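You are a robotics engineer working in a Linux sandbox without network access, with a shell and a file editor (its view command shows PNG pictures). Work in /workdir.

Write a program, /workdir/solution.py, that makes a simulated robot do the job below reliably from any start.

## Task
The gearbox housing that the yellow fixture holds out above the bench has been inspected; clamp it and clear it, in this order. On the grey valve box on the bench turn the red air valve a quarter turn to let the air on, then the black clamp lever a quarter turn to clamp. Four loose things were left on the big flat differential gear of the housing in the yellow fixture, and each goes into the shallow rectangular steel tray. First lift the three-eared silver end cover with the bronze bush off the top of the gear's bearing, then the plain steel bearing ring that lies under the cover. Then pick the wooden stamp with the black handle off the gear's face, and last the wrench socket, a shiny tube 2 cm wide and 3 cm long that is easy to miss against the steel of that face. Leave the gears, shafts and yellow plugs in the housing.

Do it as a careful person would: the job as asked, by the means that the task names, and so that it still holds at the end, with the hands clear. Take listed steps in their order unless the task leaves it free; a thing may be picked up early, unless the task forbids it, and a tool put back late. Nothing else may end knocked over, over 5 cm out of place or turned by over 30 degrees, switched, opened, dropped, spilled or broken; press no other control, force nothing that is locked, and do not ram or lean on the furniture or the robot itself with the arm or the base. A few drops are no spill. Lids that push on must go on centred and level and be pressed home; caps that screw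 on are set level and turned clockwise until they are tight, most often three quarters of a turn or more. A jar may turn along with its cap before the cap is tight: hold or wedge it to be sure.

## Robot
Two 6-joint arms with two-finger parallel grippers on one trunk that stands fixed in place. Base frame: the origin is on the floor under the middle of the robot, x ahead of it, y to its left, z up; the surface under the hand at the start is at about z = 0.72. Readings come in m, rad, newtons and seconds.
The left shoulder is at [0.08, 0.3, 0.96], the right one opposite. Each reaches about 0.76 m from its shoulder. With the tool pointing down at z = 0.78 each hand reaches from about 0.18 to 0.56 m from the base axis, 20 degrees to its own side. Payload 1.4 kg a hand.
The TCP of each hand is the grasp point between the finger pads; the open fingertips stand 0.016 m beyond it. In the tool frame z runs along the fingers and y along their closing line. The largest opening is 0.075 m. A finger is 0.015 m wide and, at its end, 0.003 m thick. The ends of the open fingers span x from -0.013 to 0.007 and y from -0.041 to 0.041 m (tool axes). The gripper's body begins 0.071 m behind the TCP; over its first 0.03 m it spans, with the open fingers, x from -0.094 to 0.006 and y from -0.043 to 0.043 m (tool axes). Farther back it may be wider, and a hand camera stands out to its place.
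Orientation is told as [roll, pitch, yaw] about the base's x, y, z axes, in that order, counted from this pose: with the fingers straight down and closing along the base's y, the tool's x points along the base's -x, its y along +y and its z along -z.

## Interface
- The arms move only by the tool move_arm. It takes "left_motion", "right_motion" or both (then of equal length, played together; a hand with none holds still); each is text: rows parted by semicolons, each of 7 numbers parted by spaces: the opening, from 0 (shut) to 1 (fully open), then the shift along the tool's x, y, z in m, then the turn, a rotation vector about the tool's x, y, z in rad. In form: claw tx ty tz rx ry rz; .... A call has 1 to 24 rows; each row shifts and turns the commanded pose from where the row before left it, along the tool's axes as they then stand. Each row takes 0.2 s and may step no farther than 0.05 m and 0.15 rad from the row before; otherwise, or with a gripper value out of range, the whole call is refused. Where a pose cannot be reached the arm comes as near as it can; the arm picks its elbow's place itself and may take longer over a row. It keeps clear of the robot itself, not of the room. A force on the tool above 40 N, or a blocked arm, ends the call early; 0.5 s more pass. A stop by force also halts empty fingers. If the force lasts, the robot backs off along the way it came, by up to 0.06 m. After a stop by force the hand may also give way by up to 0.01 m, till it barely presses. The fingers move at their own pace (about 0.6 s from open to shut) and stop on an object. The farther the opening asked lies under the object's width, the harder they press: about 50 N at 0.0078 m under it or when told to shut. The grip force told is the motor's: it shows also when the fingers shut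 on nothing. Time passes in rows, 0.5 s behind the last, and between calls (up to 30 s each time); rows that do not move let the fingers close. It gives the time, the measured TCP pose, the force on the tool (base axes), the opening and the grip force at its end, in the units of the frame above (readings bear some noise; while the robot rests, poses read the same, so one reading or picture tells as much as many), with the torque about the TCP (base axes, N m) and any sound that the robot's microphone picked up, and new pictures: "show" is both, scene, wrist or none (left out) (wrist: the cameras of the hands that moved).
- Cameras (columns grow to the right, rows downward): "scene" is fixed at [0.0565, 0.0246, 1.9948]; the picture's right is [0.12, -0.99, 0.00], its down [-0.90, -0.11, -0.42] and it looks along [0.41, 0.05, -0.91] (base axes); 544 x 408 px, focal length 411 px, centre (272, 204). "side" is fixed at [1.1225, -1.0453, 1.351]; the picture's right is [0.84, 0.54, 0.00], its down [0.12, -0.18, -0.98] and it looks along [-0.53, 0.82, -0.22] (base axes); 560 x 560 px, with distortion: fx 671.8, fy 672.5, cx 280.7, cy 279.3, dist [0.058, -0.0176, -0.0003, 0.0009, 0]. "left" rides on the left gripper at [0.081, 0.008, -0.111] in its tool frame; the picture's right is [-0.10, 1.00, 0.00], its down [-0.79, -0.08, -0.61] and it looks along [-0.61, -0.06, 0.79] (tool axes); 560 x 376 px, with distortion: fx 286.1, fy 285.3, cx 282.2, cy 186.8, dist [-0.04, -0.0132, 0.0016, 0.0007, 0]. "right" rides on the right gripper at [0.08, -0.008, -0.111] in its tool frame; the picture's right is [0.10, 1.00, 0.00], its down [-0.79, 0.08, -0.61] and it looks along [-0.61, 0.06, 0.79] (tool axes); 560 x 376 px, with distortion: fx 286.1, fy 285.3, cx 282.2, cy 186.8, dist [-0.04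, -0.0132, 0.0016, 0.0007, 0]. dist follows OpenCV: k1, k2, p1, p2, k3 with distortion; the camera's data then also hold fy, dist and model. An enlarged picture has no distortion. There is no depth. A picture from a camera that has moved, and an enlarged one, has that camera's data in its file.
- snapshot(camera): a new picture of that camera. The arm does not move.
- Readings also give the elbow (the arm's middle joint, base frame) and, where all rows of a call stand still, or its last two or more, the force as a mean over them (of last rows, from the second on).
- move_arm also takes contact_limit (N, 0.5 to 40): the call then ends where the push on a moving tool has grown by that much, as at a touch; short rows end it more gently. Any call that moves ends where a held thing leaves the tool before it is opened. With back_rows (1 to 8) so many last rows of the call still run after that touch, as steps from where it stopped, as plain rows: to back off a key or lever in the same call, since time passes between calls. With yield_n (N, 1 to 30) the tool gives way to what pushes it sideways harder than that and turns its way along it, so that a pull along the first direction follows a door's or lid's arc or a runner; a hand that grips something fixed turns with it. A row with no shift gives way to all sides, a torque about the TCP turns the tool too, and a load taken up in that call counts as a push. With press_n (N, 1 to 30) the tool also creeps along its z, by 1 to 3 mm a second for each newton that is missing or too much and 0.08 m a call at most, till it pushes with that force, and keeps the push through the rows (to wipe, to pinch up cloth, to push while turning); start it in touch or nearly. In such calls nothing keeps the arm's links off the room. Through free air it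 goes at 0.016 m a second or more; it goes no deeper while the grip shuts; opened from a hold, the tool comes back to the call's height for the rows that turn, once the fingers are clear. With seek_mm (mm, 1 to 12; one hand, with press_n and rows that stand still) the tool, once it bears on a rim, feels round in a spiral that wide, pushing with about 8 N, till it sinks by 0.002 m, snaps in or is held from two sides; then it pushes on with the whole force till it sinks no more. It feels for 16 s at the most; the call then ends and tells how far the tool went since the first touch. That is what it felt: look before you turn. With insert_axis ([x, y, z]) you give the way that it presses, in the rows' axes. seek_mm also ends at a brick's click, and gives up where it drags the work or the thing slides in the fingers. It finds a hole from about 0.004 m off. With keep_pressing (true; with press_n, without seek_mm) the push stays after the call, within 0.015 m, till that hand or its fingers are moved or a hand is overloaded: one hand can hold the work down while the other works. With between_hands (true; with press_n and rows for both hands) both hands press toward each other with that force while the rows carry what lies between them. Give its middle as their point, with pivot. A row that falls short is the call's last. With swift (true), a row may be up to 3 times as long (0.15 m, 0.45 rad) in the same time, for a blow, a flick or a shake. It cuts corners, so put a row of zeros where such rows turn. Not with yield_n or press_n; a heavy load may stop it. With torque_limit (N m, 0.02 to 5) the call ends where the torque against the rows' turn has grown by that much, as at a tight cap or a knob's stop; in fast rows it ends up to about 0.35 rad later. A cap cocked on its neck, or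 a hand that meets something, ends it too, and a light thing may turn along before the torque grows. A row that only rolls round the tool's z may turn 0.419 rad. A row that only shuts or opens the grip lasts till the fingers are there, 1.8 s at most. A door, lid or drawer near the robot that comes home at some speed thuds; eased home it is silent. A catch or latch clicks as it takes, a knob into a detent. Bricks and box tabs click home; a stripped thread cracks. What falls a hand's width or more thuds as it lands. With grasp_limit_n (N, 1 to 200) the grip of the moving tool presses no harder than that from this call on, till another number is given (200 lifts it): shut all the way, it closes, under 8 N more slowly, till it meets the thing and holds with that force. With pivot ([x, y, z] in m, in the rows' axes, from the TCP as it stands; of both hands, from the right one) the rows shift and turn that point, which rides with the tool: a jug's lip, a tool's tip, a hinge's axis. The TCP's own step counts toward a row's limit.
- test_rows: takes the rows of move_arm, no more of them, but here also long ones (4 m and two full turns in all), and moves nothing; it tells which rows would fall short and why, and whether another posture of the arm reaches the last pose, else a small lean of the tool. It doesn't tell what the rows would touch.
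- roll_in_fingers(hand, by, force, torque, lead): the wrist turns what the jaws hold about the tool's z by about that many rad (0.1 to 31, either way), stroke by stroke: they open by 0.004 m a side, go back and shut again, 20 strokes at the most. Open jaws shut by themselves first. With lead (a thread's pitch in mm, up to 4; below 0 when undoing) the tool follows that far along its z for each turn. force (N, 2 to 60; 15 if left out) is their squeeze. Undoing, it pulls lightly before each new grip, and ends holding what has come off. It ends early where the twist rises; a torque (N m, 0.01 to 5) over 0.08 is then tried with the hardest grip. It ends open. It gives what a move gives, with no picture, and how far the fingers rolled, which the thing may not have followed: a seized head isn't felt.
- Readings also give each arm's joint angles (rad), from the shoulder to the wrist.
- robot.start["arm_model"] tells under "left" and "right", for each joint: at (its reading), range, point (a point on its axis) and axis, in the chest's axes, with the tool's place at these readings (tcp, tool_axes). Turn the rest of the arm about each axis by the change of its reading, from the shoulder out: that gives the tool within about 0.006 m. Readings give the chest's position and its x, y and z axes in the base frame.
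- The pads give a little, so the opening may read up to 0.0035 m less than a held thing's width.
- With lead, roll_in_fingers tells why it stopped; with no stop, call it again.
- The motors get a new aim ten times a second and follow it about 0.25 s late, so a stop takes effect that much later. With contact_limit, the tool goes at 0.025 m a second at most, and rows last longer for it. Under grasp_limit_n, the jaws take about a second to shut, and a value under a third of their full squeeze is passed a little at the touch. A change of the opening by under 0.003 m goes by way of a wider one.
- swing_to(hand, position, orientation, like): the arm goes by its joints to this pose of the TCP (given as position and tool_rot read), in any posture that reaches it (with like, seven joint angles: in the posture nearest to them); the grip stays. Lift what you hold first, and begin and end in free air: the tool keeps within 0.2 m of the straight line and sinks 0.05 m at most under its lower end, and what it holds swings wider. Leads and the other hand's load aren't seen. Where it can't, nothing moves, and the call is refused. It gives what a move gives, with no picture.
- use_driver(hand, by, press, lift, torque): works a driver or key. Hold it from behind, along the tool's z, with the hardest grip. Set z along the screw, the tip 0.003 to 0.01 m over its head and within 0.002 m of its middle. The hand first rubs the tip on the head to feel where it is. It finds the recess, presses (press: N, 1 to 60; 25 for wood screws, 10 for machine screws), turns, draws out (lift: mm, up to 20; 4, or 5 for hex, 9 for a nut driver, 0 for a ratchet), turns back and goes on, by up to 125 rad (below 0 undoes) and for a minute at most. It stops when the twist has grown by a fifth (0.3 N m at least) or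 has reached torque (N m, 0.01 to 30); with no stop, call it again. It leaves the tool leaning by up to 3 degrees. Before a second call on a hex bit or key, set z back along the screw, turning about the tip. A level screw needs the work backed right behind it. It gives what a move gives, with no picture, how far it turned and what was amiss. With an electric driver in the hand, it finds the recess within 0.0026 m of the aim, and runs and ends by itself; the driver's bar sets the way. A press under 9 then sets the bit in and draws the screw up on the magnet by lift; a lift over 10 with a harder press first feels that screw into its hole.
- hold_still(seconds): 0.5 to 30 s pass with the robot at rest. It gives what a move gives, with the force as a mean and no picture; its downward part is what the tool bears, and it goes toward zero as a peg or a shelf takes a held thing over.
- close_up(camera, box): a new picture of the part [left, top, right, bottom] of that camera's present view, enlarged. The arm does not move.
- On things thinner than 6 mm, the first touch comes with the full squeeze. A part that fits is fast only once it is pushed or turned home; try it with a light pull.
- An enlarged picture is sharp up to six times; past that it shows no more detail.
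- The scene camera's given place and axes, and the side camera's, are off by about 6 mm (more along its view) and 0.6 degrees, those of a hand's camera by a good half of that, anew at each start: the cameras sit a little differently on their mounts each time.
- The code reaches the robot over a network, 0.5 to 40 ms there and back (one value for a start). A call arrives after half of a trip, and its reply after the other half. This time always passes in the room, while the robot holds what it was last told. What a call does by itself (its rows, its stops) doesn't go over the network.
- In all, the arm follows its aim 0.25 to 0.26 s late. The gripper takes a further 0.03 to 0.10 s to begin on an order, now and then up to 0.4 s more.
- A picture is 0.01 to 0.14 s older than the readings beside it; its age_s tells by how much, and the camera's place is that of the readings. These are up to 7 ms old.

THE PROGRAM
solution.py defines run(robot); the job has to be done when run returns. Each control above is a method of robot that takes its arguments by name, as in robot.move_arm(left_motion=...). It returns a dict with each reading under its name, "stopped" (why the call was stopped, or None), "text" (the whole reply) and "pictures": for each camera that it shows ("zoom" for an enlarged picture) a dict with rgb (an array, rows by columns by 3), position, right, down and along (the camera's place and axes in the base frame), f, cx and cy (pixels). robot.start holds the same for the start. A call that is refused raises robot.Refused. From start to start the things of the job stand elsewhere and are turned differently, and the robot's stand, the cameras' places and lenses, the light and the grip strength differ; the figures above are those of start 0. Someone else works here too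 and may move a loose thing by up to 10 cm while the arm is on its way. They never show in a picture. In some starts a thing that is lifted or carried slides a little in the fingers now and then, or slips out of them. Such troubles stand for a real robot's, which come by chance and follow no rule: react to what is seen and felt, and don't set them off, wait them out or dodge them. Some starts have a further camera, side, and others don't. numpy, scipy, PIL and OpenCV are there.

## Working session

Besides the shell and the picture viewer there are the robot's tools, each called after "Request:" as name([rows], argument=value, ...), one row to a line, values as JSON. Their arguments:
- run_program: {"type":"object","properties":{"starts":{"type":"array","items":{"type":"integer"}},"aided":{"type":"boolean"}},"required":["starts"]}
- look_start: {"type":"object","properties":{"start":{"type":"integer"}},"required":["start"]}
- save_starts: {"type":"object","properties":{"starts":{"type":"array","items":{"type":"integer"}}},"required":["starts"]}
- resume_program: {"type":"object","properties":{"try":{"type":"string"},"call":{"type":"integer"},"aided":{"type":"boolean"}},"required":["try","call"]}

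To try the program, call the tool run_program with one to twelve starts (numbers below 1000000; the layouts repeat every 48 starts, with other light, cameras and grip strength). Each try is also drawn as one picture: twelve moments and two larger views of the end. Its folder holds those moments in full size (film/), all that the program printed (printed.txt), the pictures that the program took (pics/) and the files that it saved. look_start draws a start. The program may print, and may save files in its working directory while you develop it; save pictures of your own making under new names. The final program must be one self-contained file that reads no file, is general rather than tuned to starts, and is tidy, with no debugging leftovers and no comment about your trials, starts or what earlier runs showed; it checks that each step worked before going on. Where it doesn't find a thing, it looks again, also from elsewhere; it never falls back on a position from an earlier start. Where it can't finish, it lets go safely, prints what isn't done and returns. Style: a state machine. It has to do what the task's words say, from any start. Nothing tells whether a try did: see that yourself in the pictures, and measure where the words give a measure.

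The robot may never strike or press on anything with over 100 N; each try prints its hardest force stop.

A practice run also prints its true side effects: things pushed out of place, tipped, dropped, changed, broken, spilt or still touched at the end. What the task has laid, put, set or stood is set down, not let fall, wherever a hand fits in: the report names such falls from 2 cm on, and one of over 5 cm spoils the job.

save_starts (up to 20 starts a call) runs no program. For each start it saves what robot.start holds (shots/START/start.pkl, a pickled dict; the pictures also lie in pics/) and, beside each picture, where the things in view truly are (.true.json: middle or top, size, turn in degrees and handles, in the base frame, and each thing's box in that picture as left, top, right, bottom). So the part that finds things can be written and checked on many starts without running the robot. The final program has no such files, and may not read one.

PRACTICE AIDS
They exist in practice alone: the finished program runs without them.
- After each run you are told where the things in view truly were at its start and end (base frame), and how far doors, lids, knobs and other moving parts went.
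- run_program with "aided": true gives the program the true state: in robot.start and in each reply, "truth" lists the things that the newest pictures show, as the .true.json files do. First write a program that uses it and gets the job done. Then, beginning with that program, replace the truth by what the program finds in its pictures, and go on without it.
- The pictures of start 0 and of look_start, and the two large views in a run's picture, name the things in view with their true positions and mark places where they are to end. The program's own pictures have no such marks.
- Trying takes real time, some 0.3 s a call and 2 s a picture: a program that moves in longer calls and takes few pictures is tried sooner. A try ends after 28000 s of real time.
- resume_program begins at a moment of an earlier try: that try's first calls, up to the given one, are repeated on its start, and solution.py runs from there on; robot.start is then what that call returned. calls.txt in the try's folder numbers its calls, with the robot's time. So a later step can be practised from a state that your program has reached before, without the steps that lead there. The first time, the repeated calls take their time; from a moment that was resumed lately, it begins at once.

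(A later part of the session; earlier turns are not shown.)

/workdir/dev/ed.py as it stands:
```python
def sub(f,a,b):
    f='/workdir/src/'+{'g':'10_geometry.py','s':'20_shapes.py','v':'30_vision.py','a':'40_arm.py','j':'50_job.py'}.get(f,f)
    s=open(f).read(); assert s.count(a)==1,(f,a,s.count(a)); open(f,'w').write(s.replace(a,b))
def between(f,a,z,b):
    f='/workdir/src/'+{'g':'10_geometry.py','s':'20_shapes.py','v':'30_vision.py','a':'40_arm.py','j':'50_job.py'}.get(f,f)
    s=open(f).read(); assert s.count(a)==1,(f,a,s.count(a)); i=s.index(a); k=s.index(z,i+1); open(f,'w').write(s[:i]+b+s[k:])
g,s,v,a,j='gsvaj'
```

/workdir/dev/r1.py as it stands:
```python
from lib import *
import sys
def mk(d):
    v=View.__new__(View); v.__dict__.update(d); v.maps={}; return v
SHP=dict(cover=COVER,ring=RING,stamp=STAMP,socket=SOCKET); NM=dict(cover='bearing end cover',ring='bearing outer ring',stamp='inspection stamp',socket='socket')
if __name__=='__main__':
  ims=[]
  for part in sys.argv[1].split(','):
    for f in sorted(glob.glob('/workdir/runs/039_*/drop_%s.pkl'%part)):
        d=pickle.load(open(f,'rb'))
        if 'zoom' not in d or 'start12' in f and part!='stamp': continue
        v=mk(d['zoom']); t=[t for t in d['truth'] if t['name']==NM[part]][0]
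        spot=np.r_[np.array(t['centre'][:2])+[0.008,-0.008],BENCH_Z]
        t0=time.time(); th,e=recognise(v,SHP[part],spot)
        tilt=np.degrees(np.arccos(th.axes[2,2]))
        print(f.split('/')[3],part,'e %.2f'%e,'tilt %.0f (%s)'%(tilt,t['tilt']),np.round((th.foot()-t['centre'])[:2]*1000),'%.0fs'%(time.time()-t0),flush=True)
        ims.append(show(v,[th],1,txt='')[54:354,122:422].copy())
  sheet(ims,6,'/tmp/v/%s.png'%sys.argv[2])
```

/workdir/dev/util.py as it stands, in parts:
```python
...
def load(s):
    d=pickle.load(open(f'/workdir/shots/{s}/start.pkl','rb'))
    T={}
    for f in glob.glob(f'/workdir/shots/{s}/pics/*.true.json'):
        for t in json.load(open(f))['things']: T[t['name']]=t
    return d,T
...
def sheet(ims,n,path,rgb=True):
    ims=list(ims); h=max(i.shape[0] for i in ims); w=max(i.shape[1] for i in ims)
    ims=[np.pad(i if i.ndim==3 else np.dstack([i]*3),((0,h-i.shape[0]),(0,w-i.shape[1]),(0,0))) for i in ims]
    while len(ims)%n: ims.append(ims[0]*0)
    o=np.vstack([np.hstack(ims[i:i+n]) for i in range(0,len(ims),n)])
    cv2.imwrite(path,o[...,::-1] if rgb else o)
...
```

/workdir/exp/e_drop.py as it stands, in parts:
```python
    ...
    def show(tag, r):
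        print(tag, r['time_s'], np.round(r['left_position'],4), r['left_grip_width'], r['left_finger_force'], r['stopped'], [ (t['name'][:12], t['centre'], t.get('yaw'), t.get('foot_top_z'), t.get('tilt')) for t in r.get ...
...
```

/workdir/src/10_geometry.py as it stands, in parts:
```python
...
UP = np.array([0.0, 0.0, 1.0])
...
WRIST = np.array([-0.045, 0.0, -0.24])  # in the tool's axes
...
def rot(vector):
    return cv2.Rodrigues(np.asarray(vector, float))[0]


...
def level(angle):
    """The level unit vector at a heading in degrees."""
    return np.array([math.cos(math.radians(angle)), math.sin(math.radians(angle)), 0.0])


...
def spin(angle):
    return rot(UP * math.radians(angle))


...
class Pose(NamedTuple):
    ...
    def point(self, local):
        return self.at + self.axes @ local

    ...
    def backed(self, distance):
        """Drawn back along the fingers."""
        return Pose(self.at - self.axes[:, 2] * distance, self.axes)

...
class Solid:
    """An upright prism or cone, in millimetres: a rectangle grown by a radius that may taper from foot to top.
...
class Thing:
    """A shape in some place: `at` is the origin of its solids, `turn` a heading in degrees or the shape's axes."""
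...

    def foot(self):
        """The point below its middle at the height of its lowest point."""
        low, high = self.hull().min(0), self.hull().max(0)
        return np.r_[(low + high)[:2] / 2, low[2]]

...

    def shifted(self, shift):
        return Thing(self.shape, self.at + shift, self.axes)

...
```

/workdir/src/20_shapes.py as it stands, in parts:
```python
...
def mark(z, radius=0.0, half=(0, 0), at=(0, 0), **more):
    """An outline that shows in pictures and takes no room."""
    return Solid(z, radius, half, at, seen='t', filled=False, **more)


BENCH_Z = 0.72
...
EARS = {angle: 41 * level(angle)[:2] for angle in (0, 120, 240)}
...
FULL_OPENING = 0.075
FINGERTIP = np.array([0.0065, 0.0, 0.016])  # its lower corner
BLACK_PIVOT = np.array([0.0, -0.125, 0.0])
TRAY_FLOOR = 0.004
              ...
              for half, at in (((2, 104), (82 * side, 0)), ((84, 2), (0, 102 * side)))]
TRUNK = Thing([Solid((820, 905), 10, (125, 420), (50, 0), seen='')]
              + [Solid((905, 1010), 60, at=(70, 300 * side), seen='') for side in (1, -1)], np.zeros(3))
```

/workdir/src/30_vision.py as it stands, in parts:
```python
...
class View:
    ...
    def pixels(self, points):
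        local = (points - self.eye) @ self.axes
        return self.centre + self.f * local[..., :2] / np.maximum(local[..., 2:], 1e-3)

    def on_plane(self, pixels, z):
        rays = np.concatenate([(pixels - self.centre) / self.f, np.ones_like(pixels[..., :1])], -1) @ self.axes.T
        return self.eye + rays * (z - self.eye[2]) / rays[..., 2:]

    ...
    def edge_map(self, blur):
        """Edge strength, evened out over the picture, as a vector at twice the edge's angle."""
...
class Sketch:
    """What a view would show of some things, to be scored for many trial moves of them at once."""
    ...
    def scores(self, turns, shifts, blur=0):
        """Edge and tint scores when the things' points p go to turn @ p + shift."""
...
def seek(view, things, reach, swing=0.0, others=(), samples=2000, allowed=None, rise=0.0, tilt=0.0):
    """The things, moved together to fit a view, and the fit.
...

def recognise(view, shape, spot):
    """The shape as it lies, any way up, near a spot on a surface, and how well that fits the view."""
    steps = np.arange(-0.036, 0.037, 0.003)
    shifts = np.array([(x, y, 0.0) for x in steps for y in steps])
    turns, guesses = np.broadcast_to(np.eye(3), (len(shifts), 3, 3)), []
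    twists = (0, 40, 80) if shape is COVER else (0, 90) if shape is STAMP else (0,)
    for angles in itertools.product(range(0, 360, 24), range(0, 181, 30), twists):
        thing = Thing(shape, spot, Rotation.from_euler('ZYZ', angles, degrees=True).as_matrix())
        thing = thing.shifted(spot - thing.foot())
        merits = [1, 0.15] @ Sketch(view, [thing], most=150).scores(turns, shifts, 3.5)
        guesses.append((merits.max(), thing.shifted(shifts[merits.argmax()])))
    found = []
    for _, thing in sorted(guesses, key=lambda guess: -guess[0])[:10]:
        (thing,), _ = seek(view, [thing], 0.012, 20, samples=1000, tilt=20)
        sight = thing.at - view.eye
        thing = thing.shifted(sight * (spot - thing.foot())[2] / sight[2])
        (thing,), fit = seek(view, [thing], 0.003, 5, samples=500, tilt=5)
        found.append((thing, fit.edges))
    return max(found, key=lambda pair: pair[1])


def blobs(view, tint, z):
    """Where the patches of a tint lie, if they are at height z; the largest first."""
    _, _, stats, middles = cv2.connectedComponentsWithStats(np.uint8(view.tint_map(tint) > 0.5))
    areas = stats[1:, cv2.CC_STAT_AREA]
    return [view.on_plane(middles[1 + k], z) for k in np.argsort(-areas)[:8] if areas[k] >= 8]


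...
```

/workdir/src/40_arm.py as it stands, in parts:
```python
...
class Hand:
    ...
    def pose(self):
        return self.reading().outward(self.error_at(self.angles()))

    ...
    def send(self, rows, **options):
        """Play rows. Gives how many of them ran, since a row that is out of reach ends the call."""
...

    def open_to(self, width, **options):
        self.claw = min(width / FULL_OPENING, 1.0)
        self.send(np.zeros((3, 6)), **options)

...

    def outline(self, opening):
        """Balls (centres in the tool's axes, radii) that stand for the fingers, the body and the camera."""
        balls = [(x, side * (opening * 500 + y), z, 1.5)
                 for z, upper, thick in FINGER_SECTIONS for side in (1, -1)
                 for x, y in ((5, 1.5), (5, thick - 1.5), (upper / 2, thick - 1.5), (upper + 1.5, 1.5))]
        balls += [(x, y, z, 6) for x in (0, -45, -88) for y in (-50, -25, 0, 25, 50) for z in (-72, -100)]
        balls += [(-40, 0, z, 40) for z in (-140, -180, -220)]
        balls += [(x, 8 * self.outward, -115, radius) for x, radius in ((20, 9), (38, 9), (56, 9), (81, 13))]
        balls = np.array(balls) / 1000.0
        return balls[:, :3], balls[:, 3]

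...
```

View /tmp/v/a.png

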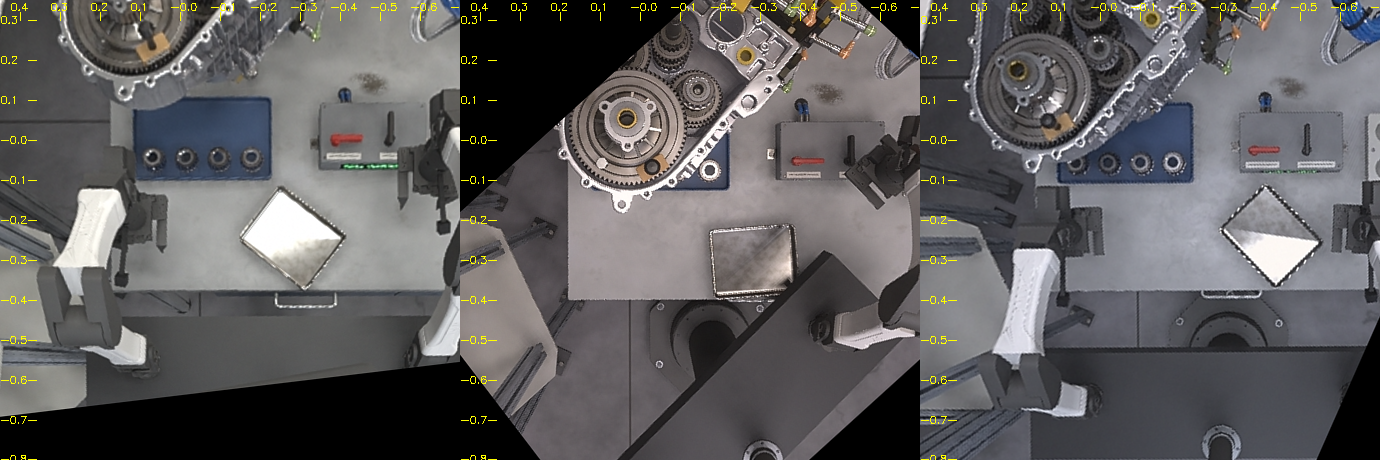

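```bash
cd /workdir/dev; export PYTHONPATH=.:$PYTHONPATH; cat > /tmp/q3.py <<'E'
from r1 import *
ims=[]
for f in sorted(glob.glob('/workdir/runs/039_*/drop_cover.pkl')):
    d=pickle.load(open(f,'rb'))
    t=[t for t in d['truth'] if t['name']==NM['cover']]
    print(f,list(d),t and {k:t[0][k] for k in t[0] if k not in('name','box')})
    if 'zoom' not in d: continue
    v=mk(d['zoom']); c=v.pixels(np.array(t[0]['centre'])).astype(int)
    a=cv2.getRectSubPix(v.rgb,(230,230),(float(c[0]),float(c[1]))); ims.append(cv2.resize(a,None,fx=1.5,fy=1.5,interpolation=cv2.INTER_CUBIC))
    if 'hand' in d:
        v=mk(d['hand']); c=v.pixels(np.array(t[0]['centre'])).astype(int)
        a=cv2.getRectSubPix(v.rgb,(230,230),(float(c[0]),float(c[1])))[::-1,::-1]; ims.append(cv2.resize(a,None,fx=1.5,fy=1.5,interpolation=cv2.INTER_CUBIC))
sheet(ims,4,'/tmp/v/a.png')
E
python /tmp/q3.py; ls /workdir/runs | tail -15
```

```text
/workdir/runs/039_start12/drop_cover.pkl ['part', 'z', 'before', 'ref', 'now', 'truth', 'reply', 'gear', 'gearzoom', 'zoom'] {'centre': [0.352, 0.285, 0.73], 'size': [0.084, 0.084, 0.02], 'yaw': -111.0, 'tilt': 0, 'foot_top_z': [0.72, 0.74]}
/workdir/runs/039_start18/drop_cover.pkl ['part', 'z', 'before', 'ref', 'now', 'truth', 'reply', 'gear', 'gearzoom', 'zoom'] {'centre': [0.369, 0.192, 0.745], 'size': [0.084, 0.084, 0.02], 'yaw': -173.0, 'tilt': 140, 'foot_top_z': [0.701, 0.79]}
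/workdir/runs/039_start30/drop_cover.pkl ['part', 'z', 'before', 'ref', 'now', 'truth', 'reply', 'gear', 'gearzoom', 'zoom'] {'centre': [0.285, 0.288, 0.73], 'size': [0.084, 0.084, 0.02], 'yaw': -100.0, 'tilt': 0, 'foot_top_z': [0.72, 0.74]}
/workdir/runs/039_start33/drop_cover.pkl ['part', 'z', 'before', 'ref', 'now', 'truth', 'reply', 'gear', 'gearzoom', 'zoom', 'hand'] {'centre': [0.395, 0.292, 0.73], 'size': [0.084, 0.084, 0.02], 'yaw': 31.0, 'tilt': 0, 'foot_top_z': [0.72, 0.74]}
/workdir/runs/039_start5/drop_cover.pkl ['part', 'z', 'before', 'ref', 'now', 'truth', 'reply', 'gear', 'gearzoom', 'zoom', 'hand'] {'centre': [0.416, 0.266, 0.745], 'size': [0.084, 0.084, 0.02], 'yaw': -2.0, 'tilt': 138, 'foot_top_z': [0.701, 0.789]}
/workdir/runs/039_start9/drop_cover.pkl ['part', 'z', 'before', 'ref', 'now', 'truth', 'reply', 'gear', 'gearzoom', 'zoom', 'hand'] {'centre': [0.413, 0.303, 0.73], 'size': [0.084, 0.084, 0.02], 'yaw': -94.0, 'tilt': 0, 'foot_top_z': [0.72, 0.74]}
038_start131
038_start51
038_start54
038_start55
038_start58
038_start61
038_start67
038_start84
039_start12
039_start18
039_start28
039_start30
039_start33
039_start5
039_start9
```

View /tmp/v/a.png

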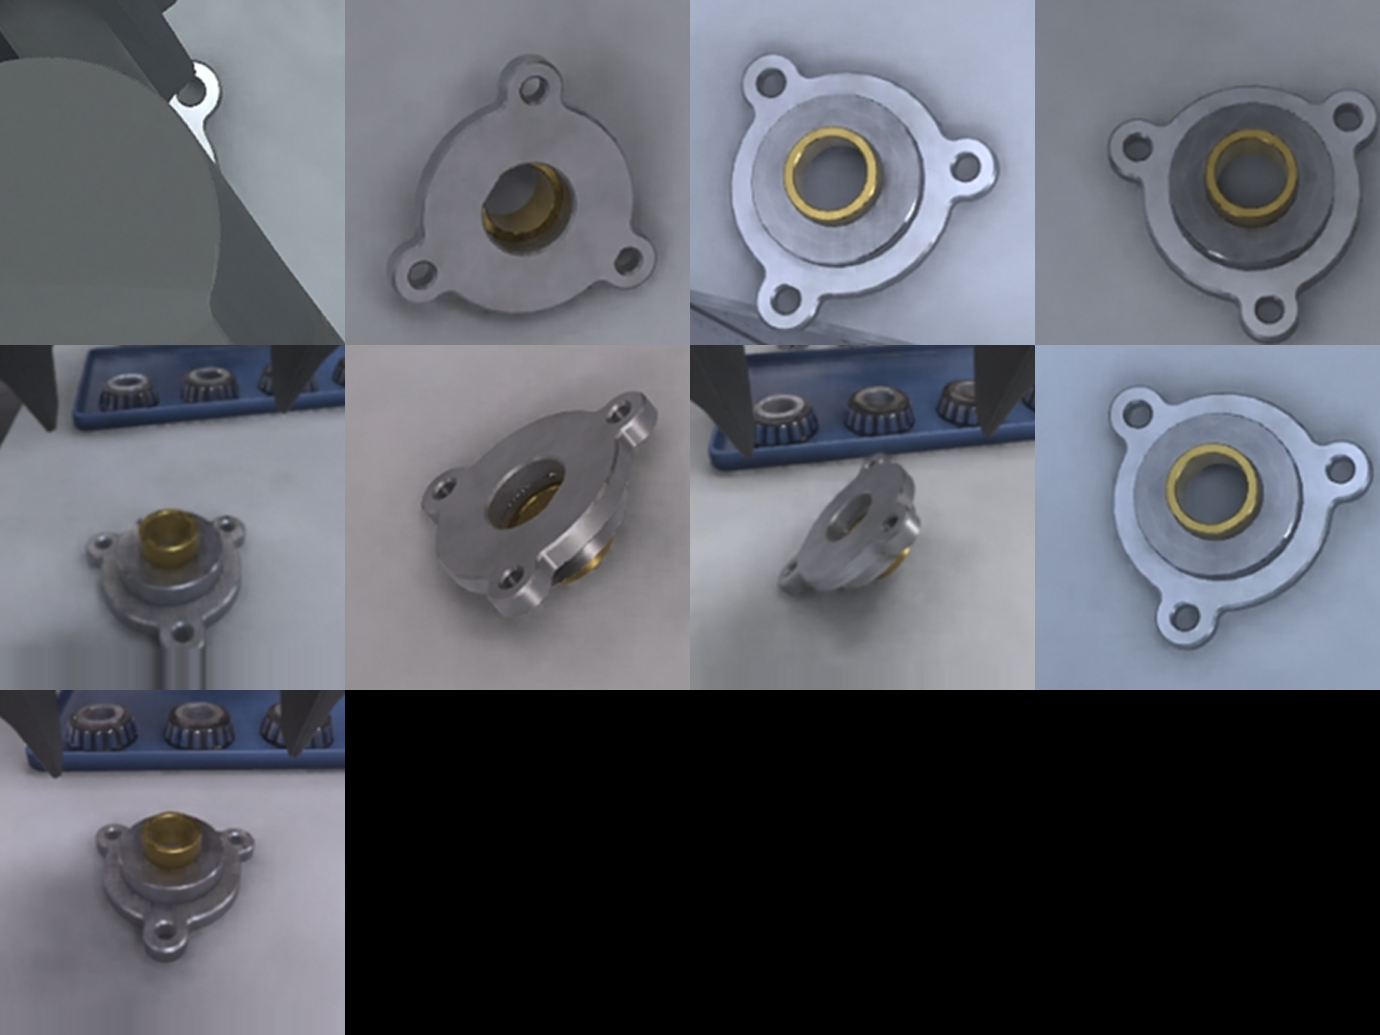

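```bash
cd /workdir/dev; export PYTHONPATH=.:$PYTHONPATH; cat > /tmp/q4.py <<'E'
from r1 import *
P=dict(R=35,h=8,D=42,r=9,hole=4.2,S=27,sh=20,B=14.7,bh=31,bb=12,bore=14.7)
def make(p):
    E={a:p['D']*level(a)[:2] for a in (0,120,240)}
    return ([Solid((0,p['h']),p['R'],bore=p['bore']),Solid((p['h'],p['sh']),p['S'],bore=p['bore']),Solid((p['sh'],p['bh']),p['B'],bore=p['bb'],tint='tan')]
     +[Solid((0,p['h']),p['r'],at=at,seen='ft',arc=(a-110,a+110)) for a,at in E.items()]+[mark(z,p['hole'],at=at) for at in E.values() for z in (0,p['h'])])
cases=[]
for f in sorted(glob.glob('/workdir/runs/039_*/drop_cover.pkl'))[1:]:
    d=pickle.load(open(f,'rb')); t=[t for t in d['truth'] if t['name']==NM['cover']][0]
    v=mk(d['zoom']); spot=np.r_[t['centre'][:2],BENCH_Z]; best=[]
    for yaw in range(0,120 if not t['tilt'] else 360,60):
      for tw in ([0] if not t['tilt'] else [0,30,60,90]):
        th=Thing(make(P),spot,Rotation.from_euler('ZYZ',[yaw,t['tilt'],tw],degrees=True).as_matrix()); th=th.shifted(spot-th.foot())
        (th,),fit=seek(v,[th],0.025,35,samples=3000); best.append((fit.edges,tw,th))
    e,tw,th=max(best,key=lambda b:b[0])
    if t['tilt']: (th,),fit=seek(v,[th],0.004,8,samples=3000,tilt=8); e=fit.edges
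    print(f[14:30],round(e,2),tw,np.round(Rotation.from_matrix(th.axes).as_euler('ZYZ',degrees=True)),flush=True); cases.append([v,th])
def score(p):
    s=make(p); return np.mean([Sketch(v,[Thing(s,th.at,th.axes)],most=1500).scores(np.eye(3)[None],np.zeros((1,3)),0.7)[0,0] for v,th in cases])
for it in range(3):
    for k in P:
        c=[(score({**P,k:P[k]+dx}),dx) for dx in ((-2,-1,-.5,0,.5,1,2) if it==0 else (-.6,-.3,0,.3,.6))]; P[k]+=max(c)[1]
    for c in cases:
        (c[1],),fit=seek(c[0],[Thing(make(P),c[1].at,c[1].axes)],0.002,3,samples=500,tilt=3*(c[1].axes[2,2]<0.9))
    print({k:round(x,1) for k,x in P.items()},score(P),flush=True)
print([np.round(Rotation.from_matrix(th.axes).as_euler('ZYZ',degrees=True)) for v,th in cases])
ims=[]
for v,th in cases:
    c=v.pixels(th.at)*2; ims.append(cv2.getRectSubPix(show(v,[th],2),(440,440),(float(c[0]),float(c[1]))))
sheet(ims,3,'/tmp/v/a.png')
E
time python /tmp/q4.py 2>&1 | grep -v -i warn
```

```text
039_start18/drop 0.41 90 [ 74. 153.  92.]
039_start30/drop 0.64 0 [50.  0.  0.]
039_start33/drop 0.67 0 [61.  0.  0.]
039_start5/drop_ 0.25 0 [-109.  143.  -20.]
039_start9/drop_ 0.65 0 [56.  0.  0.]
{'R': 35, 'h': 8, 'D': 40, 'r': 9, 'hole': 4.7, 'S': 27, 'sh': 19, 'B': 14.7, 'bh': 31, 'bb': 12, 'bore': 15.2} 0.54902923
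{'R': 34.7, 'h': 8.3, 'D': 40, 'r': 9, 'hole': 5.0, 'S': 27, 'sh': 18.7, 'B': 14.7, 'bh': 30.4, 'bb': 11.7, 'bore': 15.2} 0.555195
{'R': 34.7, 'h': 8.3, 'D': 40, 'r': 9, 'hole': 5.0, 'S': 27, 'sh': 18.1, 'B': 14.7, 'bh': 29.8, 'bb': 11.7, 'bore': 15.2} 0.55583847
[array([ 66., 160.,  83.]), array([50.,  0.,  0.]), array([61.,  0.,  0.]), array([-105.,  153.,  -17.]), array([56.,  0.,  0.])]
real	0m45.379s
user	0m44.648s
sys	0m0.397s
```

View /tmp/v/a.png

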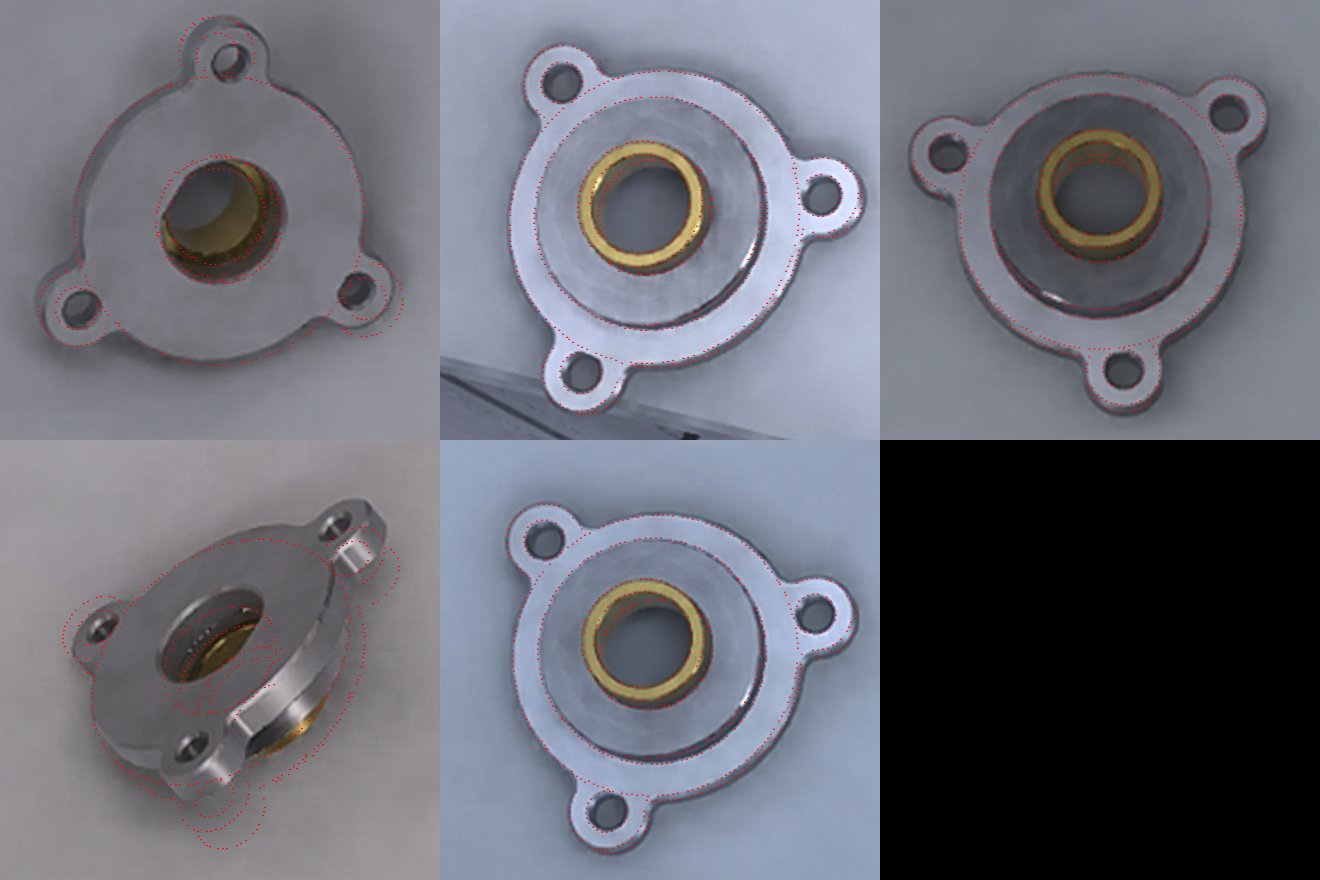

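```bash
cd /workdir/dev; export PYTHONPATH=.:$PYTHONPATH; cat > /tmp/p4.py <<'E'
from ed import *
between(s,"EARS = {","STAMP = [",'''EARS = {angle: 40 * level(angle)[:2] for angle in (0, 120, 240)}
COVER = ([Solid((0, 8.5), 35, bore=15), Solid((8.5, 19), 27, bore=15), Solid((19, 31), 14.7, bore=11.7, tint='tan')]
         + [Solid((0, 8.5), 9, at=at, seen='ft', arc=(angle - 110, angle + 110)) for angle, at in EARS.items()]
         + [mark(z, 4.8, at=at) for at in EARS.values() for z in (0, 8.5)])
''')
E
python /tmp/p4.py; cat > /tmp/q5.py <<'E'
from r1 import *
steps=np.arange(-0.03,0.031,0.002); shifts=np.array([(x,y,0.) for x in steps for y in steps]); turns=np.broadcast_to(np.eye(3),(len(shifts),3,3))
ims=[]
for st in (18,5):
    d=pickle.load(open('/workdir/runs/039_start%d/drop_cover.pkl'%st,'rb')); t=[t for t in d['truth'] if t['name']==NM['cover']][0]
    v=mk(d['zoom']); spot=np.r_[t['centre'][:2],BENCH_Z]; G=[]
    for yaw in range(0,360,10):
      for tw in range(0,120,10):
        th=Thing(COVER,spot,Rotation.from_euler('ZYZ',[yaw,t['tilt'],tw],degrees=True).as_matrix()); th=th.shifted(spot-th.foot())
        m=Sketch(v,[th],most=200).scores(turns,shifts,2.5)[0]; G.append((m.max(),yaw,tw,th.shifted(shifts[m.argmax()])))
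    R=[]
    for m,yaw,tw,th in sorted(G,key=lambda g:-g[0])[:8]:
        (th,),fit=seek(v,[th],0.003,6,samples=1000,tilt=6); R.append((fit.edges,th))
        print(st,'%.2f'%m,yaw,tw,'->','%.2f t %.2f'%(fit.edges,fit.tint),np.round(Rotation.from_matrix(th.axes).as_euler('ZYZ',degrees=True)),np.round((th.foot()-spot)*1000))
    for e,th in sorted(R,key=lambda r:-r[0])[:3]:
        c=v.pixels(th.at)*2; ims.append(cv2.getRectSubPix(show(v,[th],2),(440,440),(float(c[0]),float(c[1]))))
sheet(ims,3,'/tmp/v/a.png')
E
time python /tmp/q5.py 2>&1 | grep -v -i warn
```

```text
18 0.35 70 90 -> 0.44 t 0.51 [ 72. 153.  90.] [-12. -19.   0.]
18 0.33 80 100 -> 0.49 t 0.45 [ 76. 150.  94.] [-12. -18.   2.]
18 0.33 60 80 -> 0.47 t 0.46 [ 71. 156.  88.] [-13. -17.  -1.]
18 0.30 80 90 -> 0.44 t 0.51 [ 73. 153.  91.] [-12. -19.   0.]
18 0.30 90 110 -> 0.47 t 0.43 [ 78. 151.  96.] [-12. -18.   3.]
18 0.28 90 100 -> 0.44 t 0.52 [ 73. 153.  91.] [-12. -19.   2.]
18 0.27 50 70 -> 0.47 t 0.43 [ 50. 157.  67.] [-12. -17.  -1.]
18 0.27 70 80 -> 0.44 t 0.49 [ 73. 153.  90.] [-12. -18.  -1.]
5 0.24 250 100 -> 0.32 t 0.53 [-105.  131.  100.] [ 8. -3. -3.]
5 0.22 250 90 -> 0.30 t 0.53 [-106.  131.   98.] [ 9. -2. -5.]
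5 0.20 250 110 -> 0.20 t 0.44 [-112.  132.  111.] [ 3. -4. -3.]
5 0.20 260 110 -> 0.32 t 0.53 [-105.  131.  100.] [ 8. -3. -2.]
5 0.20 250 50 -> 0.16 t 0.52 [-109.  132.   51.] [ 7. -8.  0.]
5 0.19 250 60 -> 0.17 t 0.48 [-108.  131.   64.] [11. -6.  0.]
5 0.19 250 0 -> 0.21 t 0.56 [-110.  132.   -5.] [ 1. -5. -3.]
5 0.19 250 40 -> 0.16 t 0.50 [-109.  131.   40.] [  3. -11.  -2.]
real	0m28.858s
user	0m29.382s
sys	0m0.878s
```

View /tmp/v/a.png

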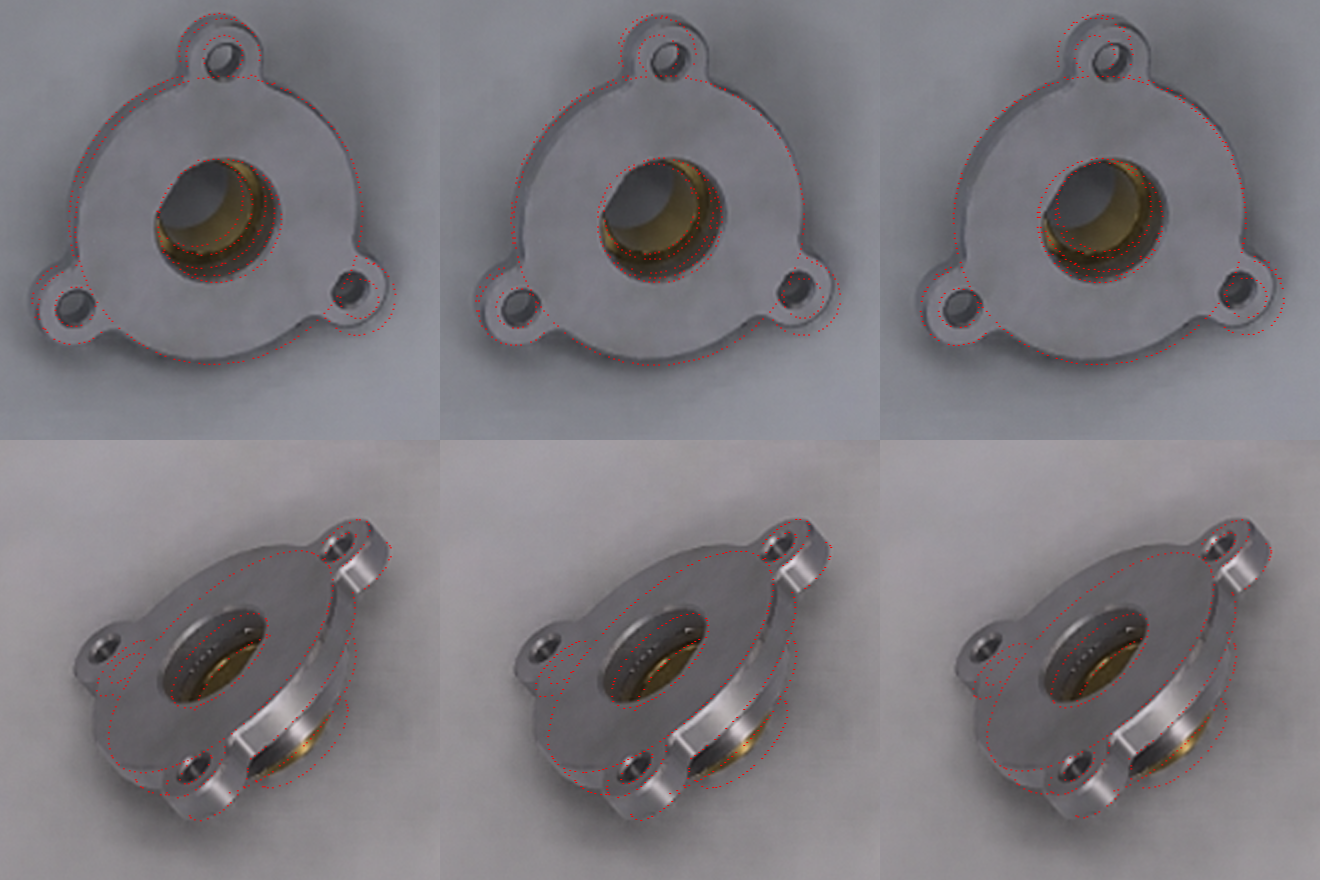

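```bash
cd /workdir/dev; export PYTHONPATH=.:$PYTHONPATH; grep -n "COVER\|RING" /tmp/src_v5/20_shapes.py; cat > /tmp/p5.py <<'E'
from ed import *
between(g,"    def foot(self):","    def shifted(",'''    def footprint(self):
        """The middle of the circle that it stands in, at the height of its lowest point, and that circle's radius."""
        hull = self.hull()
        middle, radius = cv2.minEnclosingCircle(np.float32(hull[:, :2] * 1000))
        return np.r_[np.divide(middle, 1000), hull[:, 2].min()], radius / 1000

''')
between(v,"def recognise(","def blobs(",'''def recognise(view, shape, rests, spot, others):
    """How a shape lies near a spot on a surface, and how well that fits the view.

    It is tried on its rests, each given as a tilt and a twist in degrees, and then as leaning on something."""
    shifts = np.array([(x, y, 0) for x in range(-27, 28, 3) for y in range(-27, 28, 3)]) / 1000
    turns, found = np.broadcast_to(np.eye(3), (len(shifts), 3, 3)), []
    for ways, lean in ((rests, 0), (itertools.product(range(20, 180, 35), {twist for _, twist in rests}), 18)):
        guesses = []
        for (tilt, twist), heading in itertools.product(ways, range(0, 360, 15)):
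            thing = Thing(shape, spot, spin(heading) @ rot([0, math.radians(tilt), 0]) @ spin(twist))
            thing = thing.shifted(spot - thing.footprint()[0])
            merits = [1, 0.15] @ Sketch(view, [thing], most=150).scores(turns, shifts, 3.0)
            guesses.append((merits.max(), thing.shifted(shifts[merits.argmax()])))
        for _, thing in sorted(guesses, key=lambda guess: -guess[0])[:8]:
            (thing,), fit = seek(view, [thing], 0.005, 10, others, 1000, tilt=lean)
            found.append((thing, fit.edges - 0.006 * lean))
        if max(score for _, score in found) > 0.45:
            break
    return max(found, key=lambda pair: pair[1])


''')
sub(a,'''    def outline(self, opening):''','''    def bulk(self):
        """Balls (centre, radius) that hold the whole arm."""
        tool = self.pose()
        joints = [self.chain.shoulder, self.reply[self.side + '_elbow'], tool.point(WRIST), tool.backed(0.05).at]
        return [(centre, 0.085) for a, b in zip(joints, joints[1:]) for centre in np.linspace(a, b, 8)]

    def outline(self, opening):''')
sub(a,'''    def open_to(self, width, **options):
        self.claw = min(width / FULL_OPENING, 1.0)
        self.send(np.zeros((3, 6)), **options)''','''    def open_to(self, width):
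        self.claw = min(width / FULL_OPENING, 1.0)
        self.send(np.zeros((3, 6)), grasp_limit_n=200)''')
sub(s,'''TRUNK = Thing(''','''BENCH = [Solid((-470, -441), 0, (350, 600), (-35, -425), seen='')]  # this and the next from the gear's face
BLUE_TRAY = ([Solid((-441, -423), 1, (3, 170), (-114, -59), seen='')]
             + [Solid((-441, -415), 27, at=(-67, y), seen='') for y in (61, -19, -99, -179)])
TRUNK = Thing(''')
sub(s,'''BLACK_PIVOT =''','''PAD = np.array([-0.002, 0.0, 0.006])
BLACK_PIVOT =''')
E
python /tmp/p5.py
cat > /tmp/q6.py <<'E'
from r1 import *
RESTS=dict(cover=[(0,0),(180,0),(140,22),(140,98)],ring=[(0,0),(180,0),(90,0)],stamp=[(0,0),(90,0),(90,90)],socket=[(0,0),(90,0)])
ims=[]
for part in sys.argv[1].split(','):
    for f in sorted(glob.glob('/workdir/runs/039_*/drop_%s.pkl'%part)):
        d=pickle.load(open(f,'rb'))
        if 'zoom' not in d or 'start12' in f and part!='stamp': continue
        v=mk(d['zoom']); t=[t for t in d['truth'] if t['name']==NM[part]][0]
        spot=v.on_plane(v.size/2+[8,-8],BENCH_Z+0.01)-UP*0.01
        t0=time.time(); th,e=recognise(v,SHP[part],RESTS[part],spot,[])
        tilt=np.degrees(np.arccos(np.clip(th.axes[2,2],-1,1)))
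        print(f.split('/')[3],part,'e %.2f'%e,'tilt %.0f (%s)'%(tilt,t['tilt']),np.round((th.footprint()[0]-t['centre'])[:2]*1000),t['centre'],'%.0fs'%(time.time()-t0),flush=True)
        ims.append(show(v,[th],1,txt='')[89:319,157:387].copy())
sheet(ims,6,'/tmp/v/%s.png'%sys.argv[2])
E
(python /tmp/q6.py cover,ring a & python /tmp/q6.py stamp,socket b; wait) 2>&1 | grep -v -i warn | sort -k2,2 -s; python -c "
import cv2,numpy as np
cv2.imwrite('/tmp/v/a.png',np.vstack([cv2.imread('/tmp/v/%s.png'%k) for k in 'ab']))"
```

```text
29:RING = [Solid((0, 16), 34.3), mark(16, 25.7)]
30:COVER = [Solid((0, 9), 35), Solid((9, 20), 27), Solid((20, 31), 14.7, tint='tan')]
039_start18 cover e 0.66 tilt 140 (140) [-11.  -8.] [0.369, 0.192, 0.745] 9s
039_start30 cover e 0.78 tilt 0 (0) [-5.  6.] [0.285, 0.288, 0.73] 9s
039_start33 cover e 0.75 tilt 0 (0) [15.  0.] [0.395, 0.292, 0.73] 9s
039_start5 cover e 0.20 tilt 180 (138) [ 6. -2.] [0.416, 0.266, 0.745] 29s
039_start9 cover e 0.78 tilt 0 (0) [ 7. -3.] [0.413, 0.303, 0.73] 8s
039_start18 ring e 0.54 tilt 0 (180) [-8. -8.] [0.401, 0.272, 0.728] 3s
039_start30 ring e 0.76 tilt 0 (0) [-5.  6.] [0.359, 0.305, 0.728] 3s
039_start33 ring e 0.73 tilt 27 (29) [16.  1.] [0.435, 0.27, 0.743] 4s
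039_start18 socket e 0.45 tilt 90 (80) [-7. -9.] [0.31, 0.335, 0.73] 5s
039_start30 socket e 0.37 tilt 90 (80) [-6.  4.] [0.368, 0.3, 0.73] 5s
039_start33 socket e 0.48 tilt 0 (90) [30.  4.] [0.592, 0.272, 0.734] 2s
039_start12 stamp e 0.63 tilt 90 (96) [ 5. 21.] [0.354, 0.218, 0.736] 3s
039_start30 stamp e 0.73 tilt 90 (91) [-9.  6.] [0.454, 0.324, 0.733] 3s
039_start33 stamp e 0.54 tilt 90 (100) [16. -2.] [0.497, 0.247, 0.737] 4s
```

View /tmp/v/a.png

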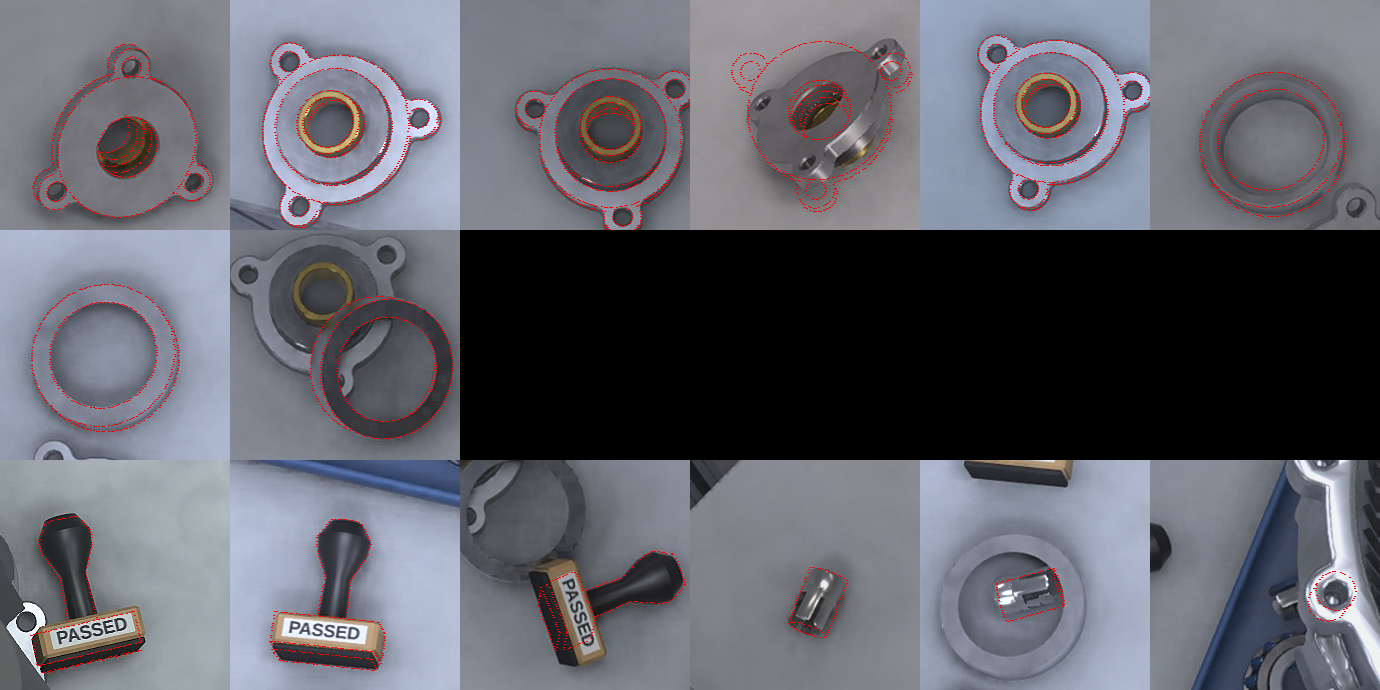

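```bash
cd /workdir/dev; export PYTHONPATH=.:$PYTHONPATH; cat > /tmp/q5.py <<'E'
from r1 import *
steps=np.arange(-0.03,0.031,0.002); shifts=np.array([(x,y,0.) for x in steps for y in steps]); turns=np.broadcast_to(np.eye(3),(len(shifts),3,3))
ims=[]
for st in (18,5):
    d=pickle.load(open('/workdir/runs/039_start%d/drop_cover.pkl'%st,'rb')); t=[t for t in d['truth'] if t['name']==NM['cover']][0]
    v=mk(d['zoom']); spot=v.on_plane(v.size/2,BENCH_Z+0.01)-UP*0.01; G=[]
    for yaw in range(0,360,10):
      for tw in range(0,120,10):
        th=Thing(COVER,spot,spin(yaw)@rot([0,np.radians(139),0])@spin(tw)); th=th.shifted(spot-th.footprint()[0])
        m=Sketch(v,[th],most=200).scores(turns,shifts,2.5)[0]; G.append((m.max(),yaw,tw,th.shifted(shifts[m.argmax()])))
    R=[]
    for m,yaw,tw,th in sorted(G,key=lambda g:-g[0])[:8]:
        (th,),fit=seek(v,[th],0.005,10,samples=1000); e0=fit.edges
        (th,),fit=seek(v,[th],0.002,4,samples=1000,tilt=4); R.append((fit.edges,th))
        print(st,'%.2f'%m,yaw,tw,'-> %.2f'%e0,'%.2f t %.2f'%(fit.edges,fit.tint),np.round(Rotation.from_matrix(th.axes).as_euler('ZYZ',degrees=True)),np.round((th.footprint()[0]-spot)*1000))
    for e,th in sorted(R,key=lambda r:-r[0])[:1]:
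        c=v.pixels(th.at)*2; ims.append(cv2.getRectSubPix(show(v,[th],2),(440,440),(float(c[0]),float(c[1]))))
sheet(ims,2,'/tmp/v/a.png')
E
time python /tmp/q5.py 2>&1 | grep -v -i warn
```

```text
18 0.34 70 90 -> 0.62 0.51 t 0.42 [ 75. 149.  93.] [-13. -20.   1.]
18 0.32 80 100 -> 0.60 0.50 t 0.38 [ 78. 149.  96.] [-13. -20.   3.]
18 0.31 60 80 -> 0.44 0.44 t 0.52 [ 70. 152.  89.] [-12. -21.  -1.]
18 0.29 90 110 -> 0.37 0.49 t 0.40 [ 80. 148.  98.] [-13. -20.   4.]
18 0.27 80 90 -> 0.62 0.50 t 0.41 [ 74. 149.  92.] [-13. -20.   1.]
18 0.27 50 70 -> 0.35 0.43 t 0.44 [ 59. 152.  77.] [-13. -21.  -1.]
18 0.27 90 100 -> 0.60 0.51 t 0.40 [ 77. 148.  95.] [-13. -20.   3.]
18 0.27 70 80 -> 0.44 0.52 t 0.41 [ 71. 149.  89.] [-13. -20.  -1.]
5 0.22 250 100 -> 0.18 0.25 t 0.29 [-98. 144. 104.] [  1. -19.   2.]
5 0.21 250 90 -> 0.18 0.24 t 0.40 [-113.  144.   95.] [  1. -17.   1.]
5 0.21 260 110 -> 0.22 0.23 t 0.42 [-95. 143. 111.] [  0. -20.   2.]
5 0.20 250 70 -> 0.12 0.20 t 0.36 [-117.  145.   74.] [  4. -13.  -1.]
5 0.19 250 110 -> 0.23 0.24 t 0.36 [-96. 143. 110.] [  0. -20.   2.]
5 0.19 250 0 -> 0.14 0.22 t 0.36 [-101.  144.   -5.] [ -1. -20.   3.]
5 0.18 250 50 -> 0.07 0.17 t 0.31 [-99. 144.  57.] [  0. -10.  -1.]
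5 0.18 250 80 -> 0.15 0.17 t 0.44 [-113.  144.   80.] [  5. -14.  -1.]
real	0m44.249s
user	0m45.460s
sys	0m0.989s
```

View /tmp/v/a.png

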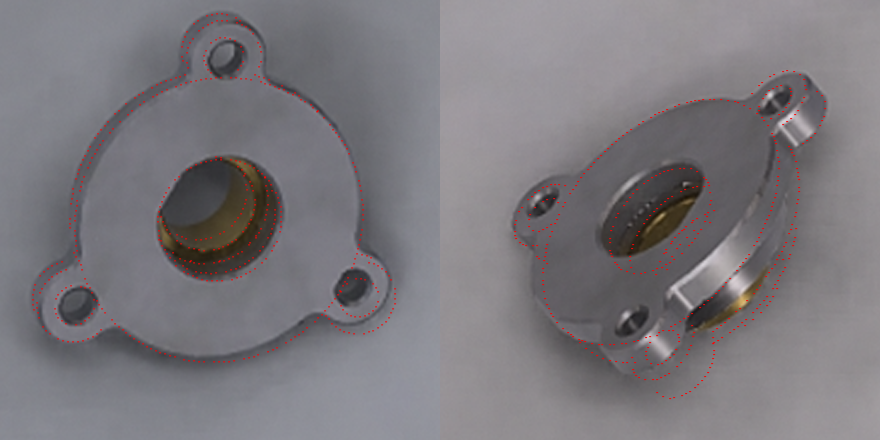

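```bash
cd /workdir/dev; export PYTHONPATH=.:$PYTHONPATH; cat > /tmp/q5.py <<'E'
from r1 import *
steps=np.arange(-0.008,0.0081,0.0005); shifts=np.array([(x,y,0.) for x in steps for y in steps]); turns=np.broadcast_to(np.eye(3),(len(shifts),3,3))
d=pickle.load(open('/workdir/runs/039_start5/drop_cover.pkl','rb')); t=[t for t in d['truth'] if t['name']==NM['cover']][0]
v=mk(d['zoom']); spot=v.on_plane(v.size/2,BENCH_Z+0.01)-UP*0.01+[0.002,-0.016,0]; G=[]
for tilt in (134,137,140):
  for yaw in range(240,270,3):
      for tw in range(84,116,3):
        th=Thing(COVER,spot,spin(yaw)@rot([0,np.radians(tilt),0])@spin(tw)); th=th.shifted(spot-th.footprint()[0])
        m=Sketch(v,[th],most=300).scores(turns,shifts,0)[0]; G.append((m.max(),tilt,yaw,tw,th.shifted(shifts[m.argmax()])))
G.sort(key=lambda g:-g[0])
for g in G[:6]:
    print(g[:4],[np.round(Sketch(v,[g[4]],most=300).scores(turns[:1],shifts[:1]*0,b)[:,0],2) for b in (0,1.2,2.5,3.5)])
th=G[0][4]; c=v.pixels(th.at)*3
em=np.linalg.norm(v.edge_map(0),axis=2)
sheet([cv2.getRectSubPix(x,(600,600),(float(c[0]),float(c[1]))) for x in (show(v,[th],3),cv2.resize(np.uint8(np.clip(em*200,0,255)),None,fx=3,fy=3))],2,'/tmp/v/a.png')
E
time python /tmp/q5.py 2>&1 | grep -v -i warn
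```

```text
(np.float32(0.5126176), 137, 252, 99) [array([0.51, 0.01], dtype=float32), array([0.39, 0.01], dtype=float32), array([0.26, 0.01], dtype=float32), array([0.21, 0.01], dtype=float32)]
(np.float32(0.44517255), 137, 252, 96) [array([0.44, 0.01], dtype=float32), array([0.35, 0.01], dtype=float32), array([0.25, 0.01], dtype=float32), array([0.2 , 0.01], dtype=float32)]
(np.float32(0.42826113), 137, 255, 102) [array([0.45, 0.01], dtype=float32), array([0.35, 0.01], dtype=float32), array([0.25, 0.01], dtype=float32), array([0.2 , 0.01], dtype=float32)]
(np.float32(0.4282123), 137, 255, 108) [array([0.43, 0.01], dtype=float32), array([0.33, 0.01], dtype=float32), array([0.24, 0.01], dtype=float32), array([0.19, 0.01], dtype=float32)]
(np.float32(0.42281416), 137, 249, 93) [array([0.4, 0. ], dtype=float32), array([0.33, 0.  ], dtype=float32), array([0.24, 0.  ], dtype=float32), array([0.19, 0.  ], dtype=float32)]
(np.float32(0.41818067), 137, 255, 105) [array([0.4, 0. ], dtype=float32), array([0.34, 0.  ], dtype=float32), array([0.25, 0.  ], dtype=float32), array([0.2, 0. ], dtype=float32)]
real	0m21.661s
user	0m22.089s
sys	0m0.465s
```

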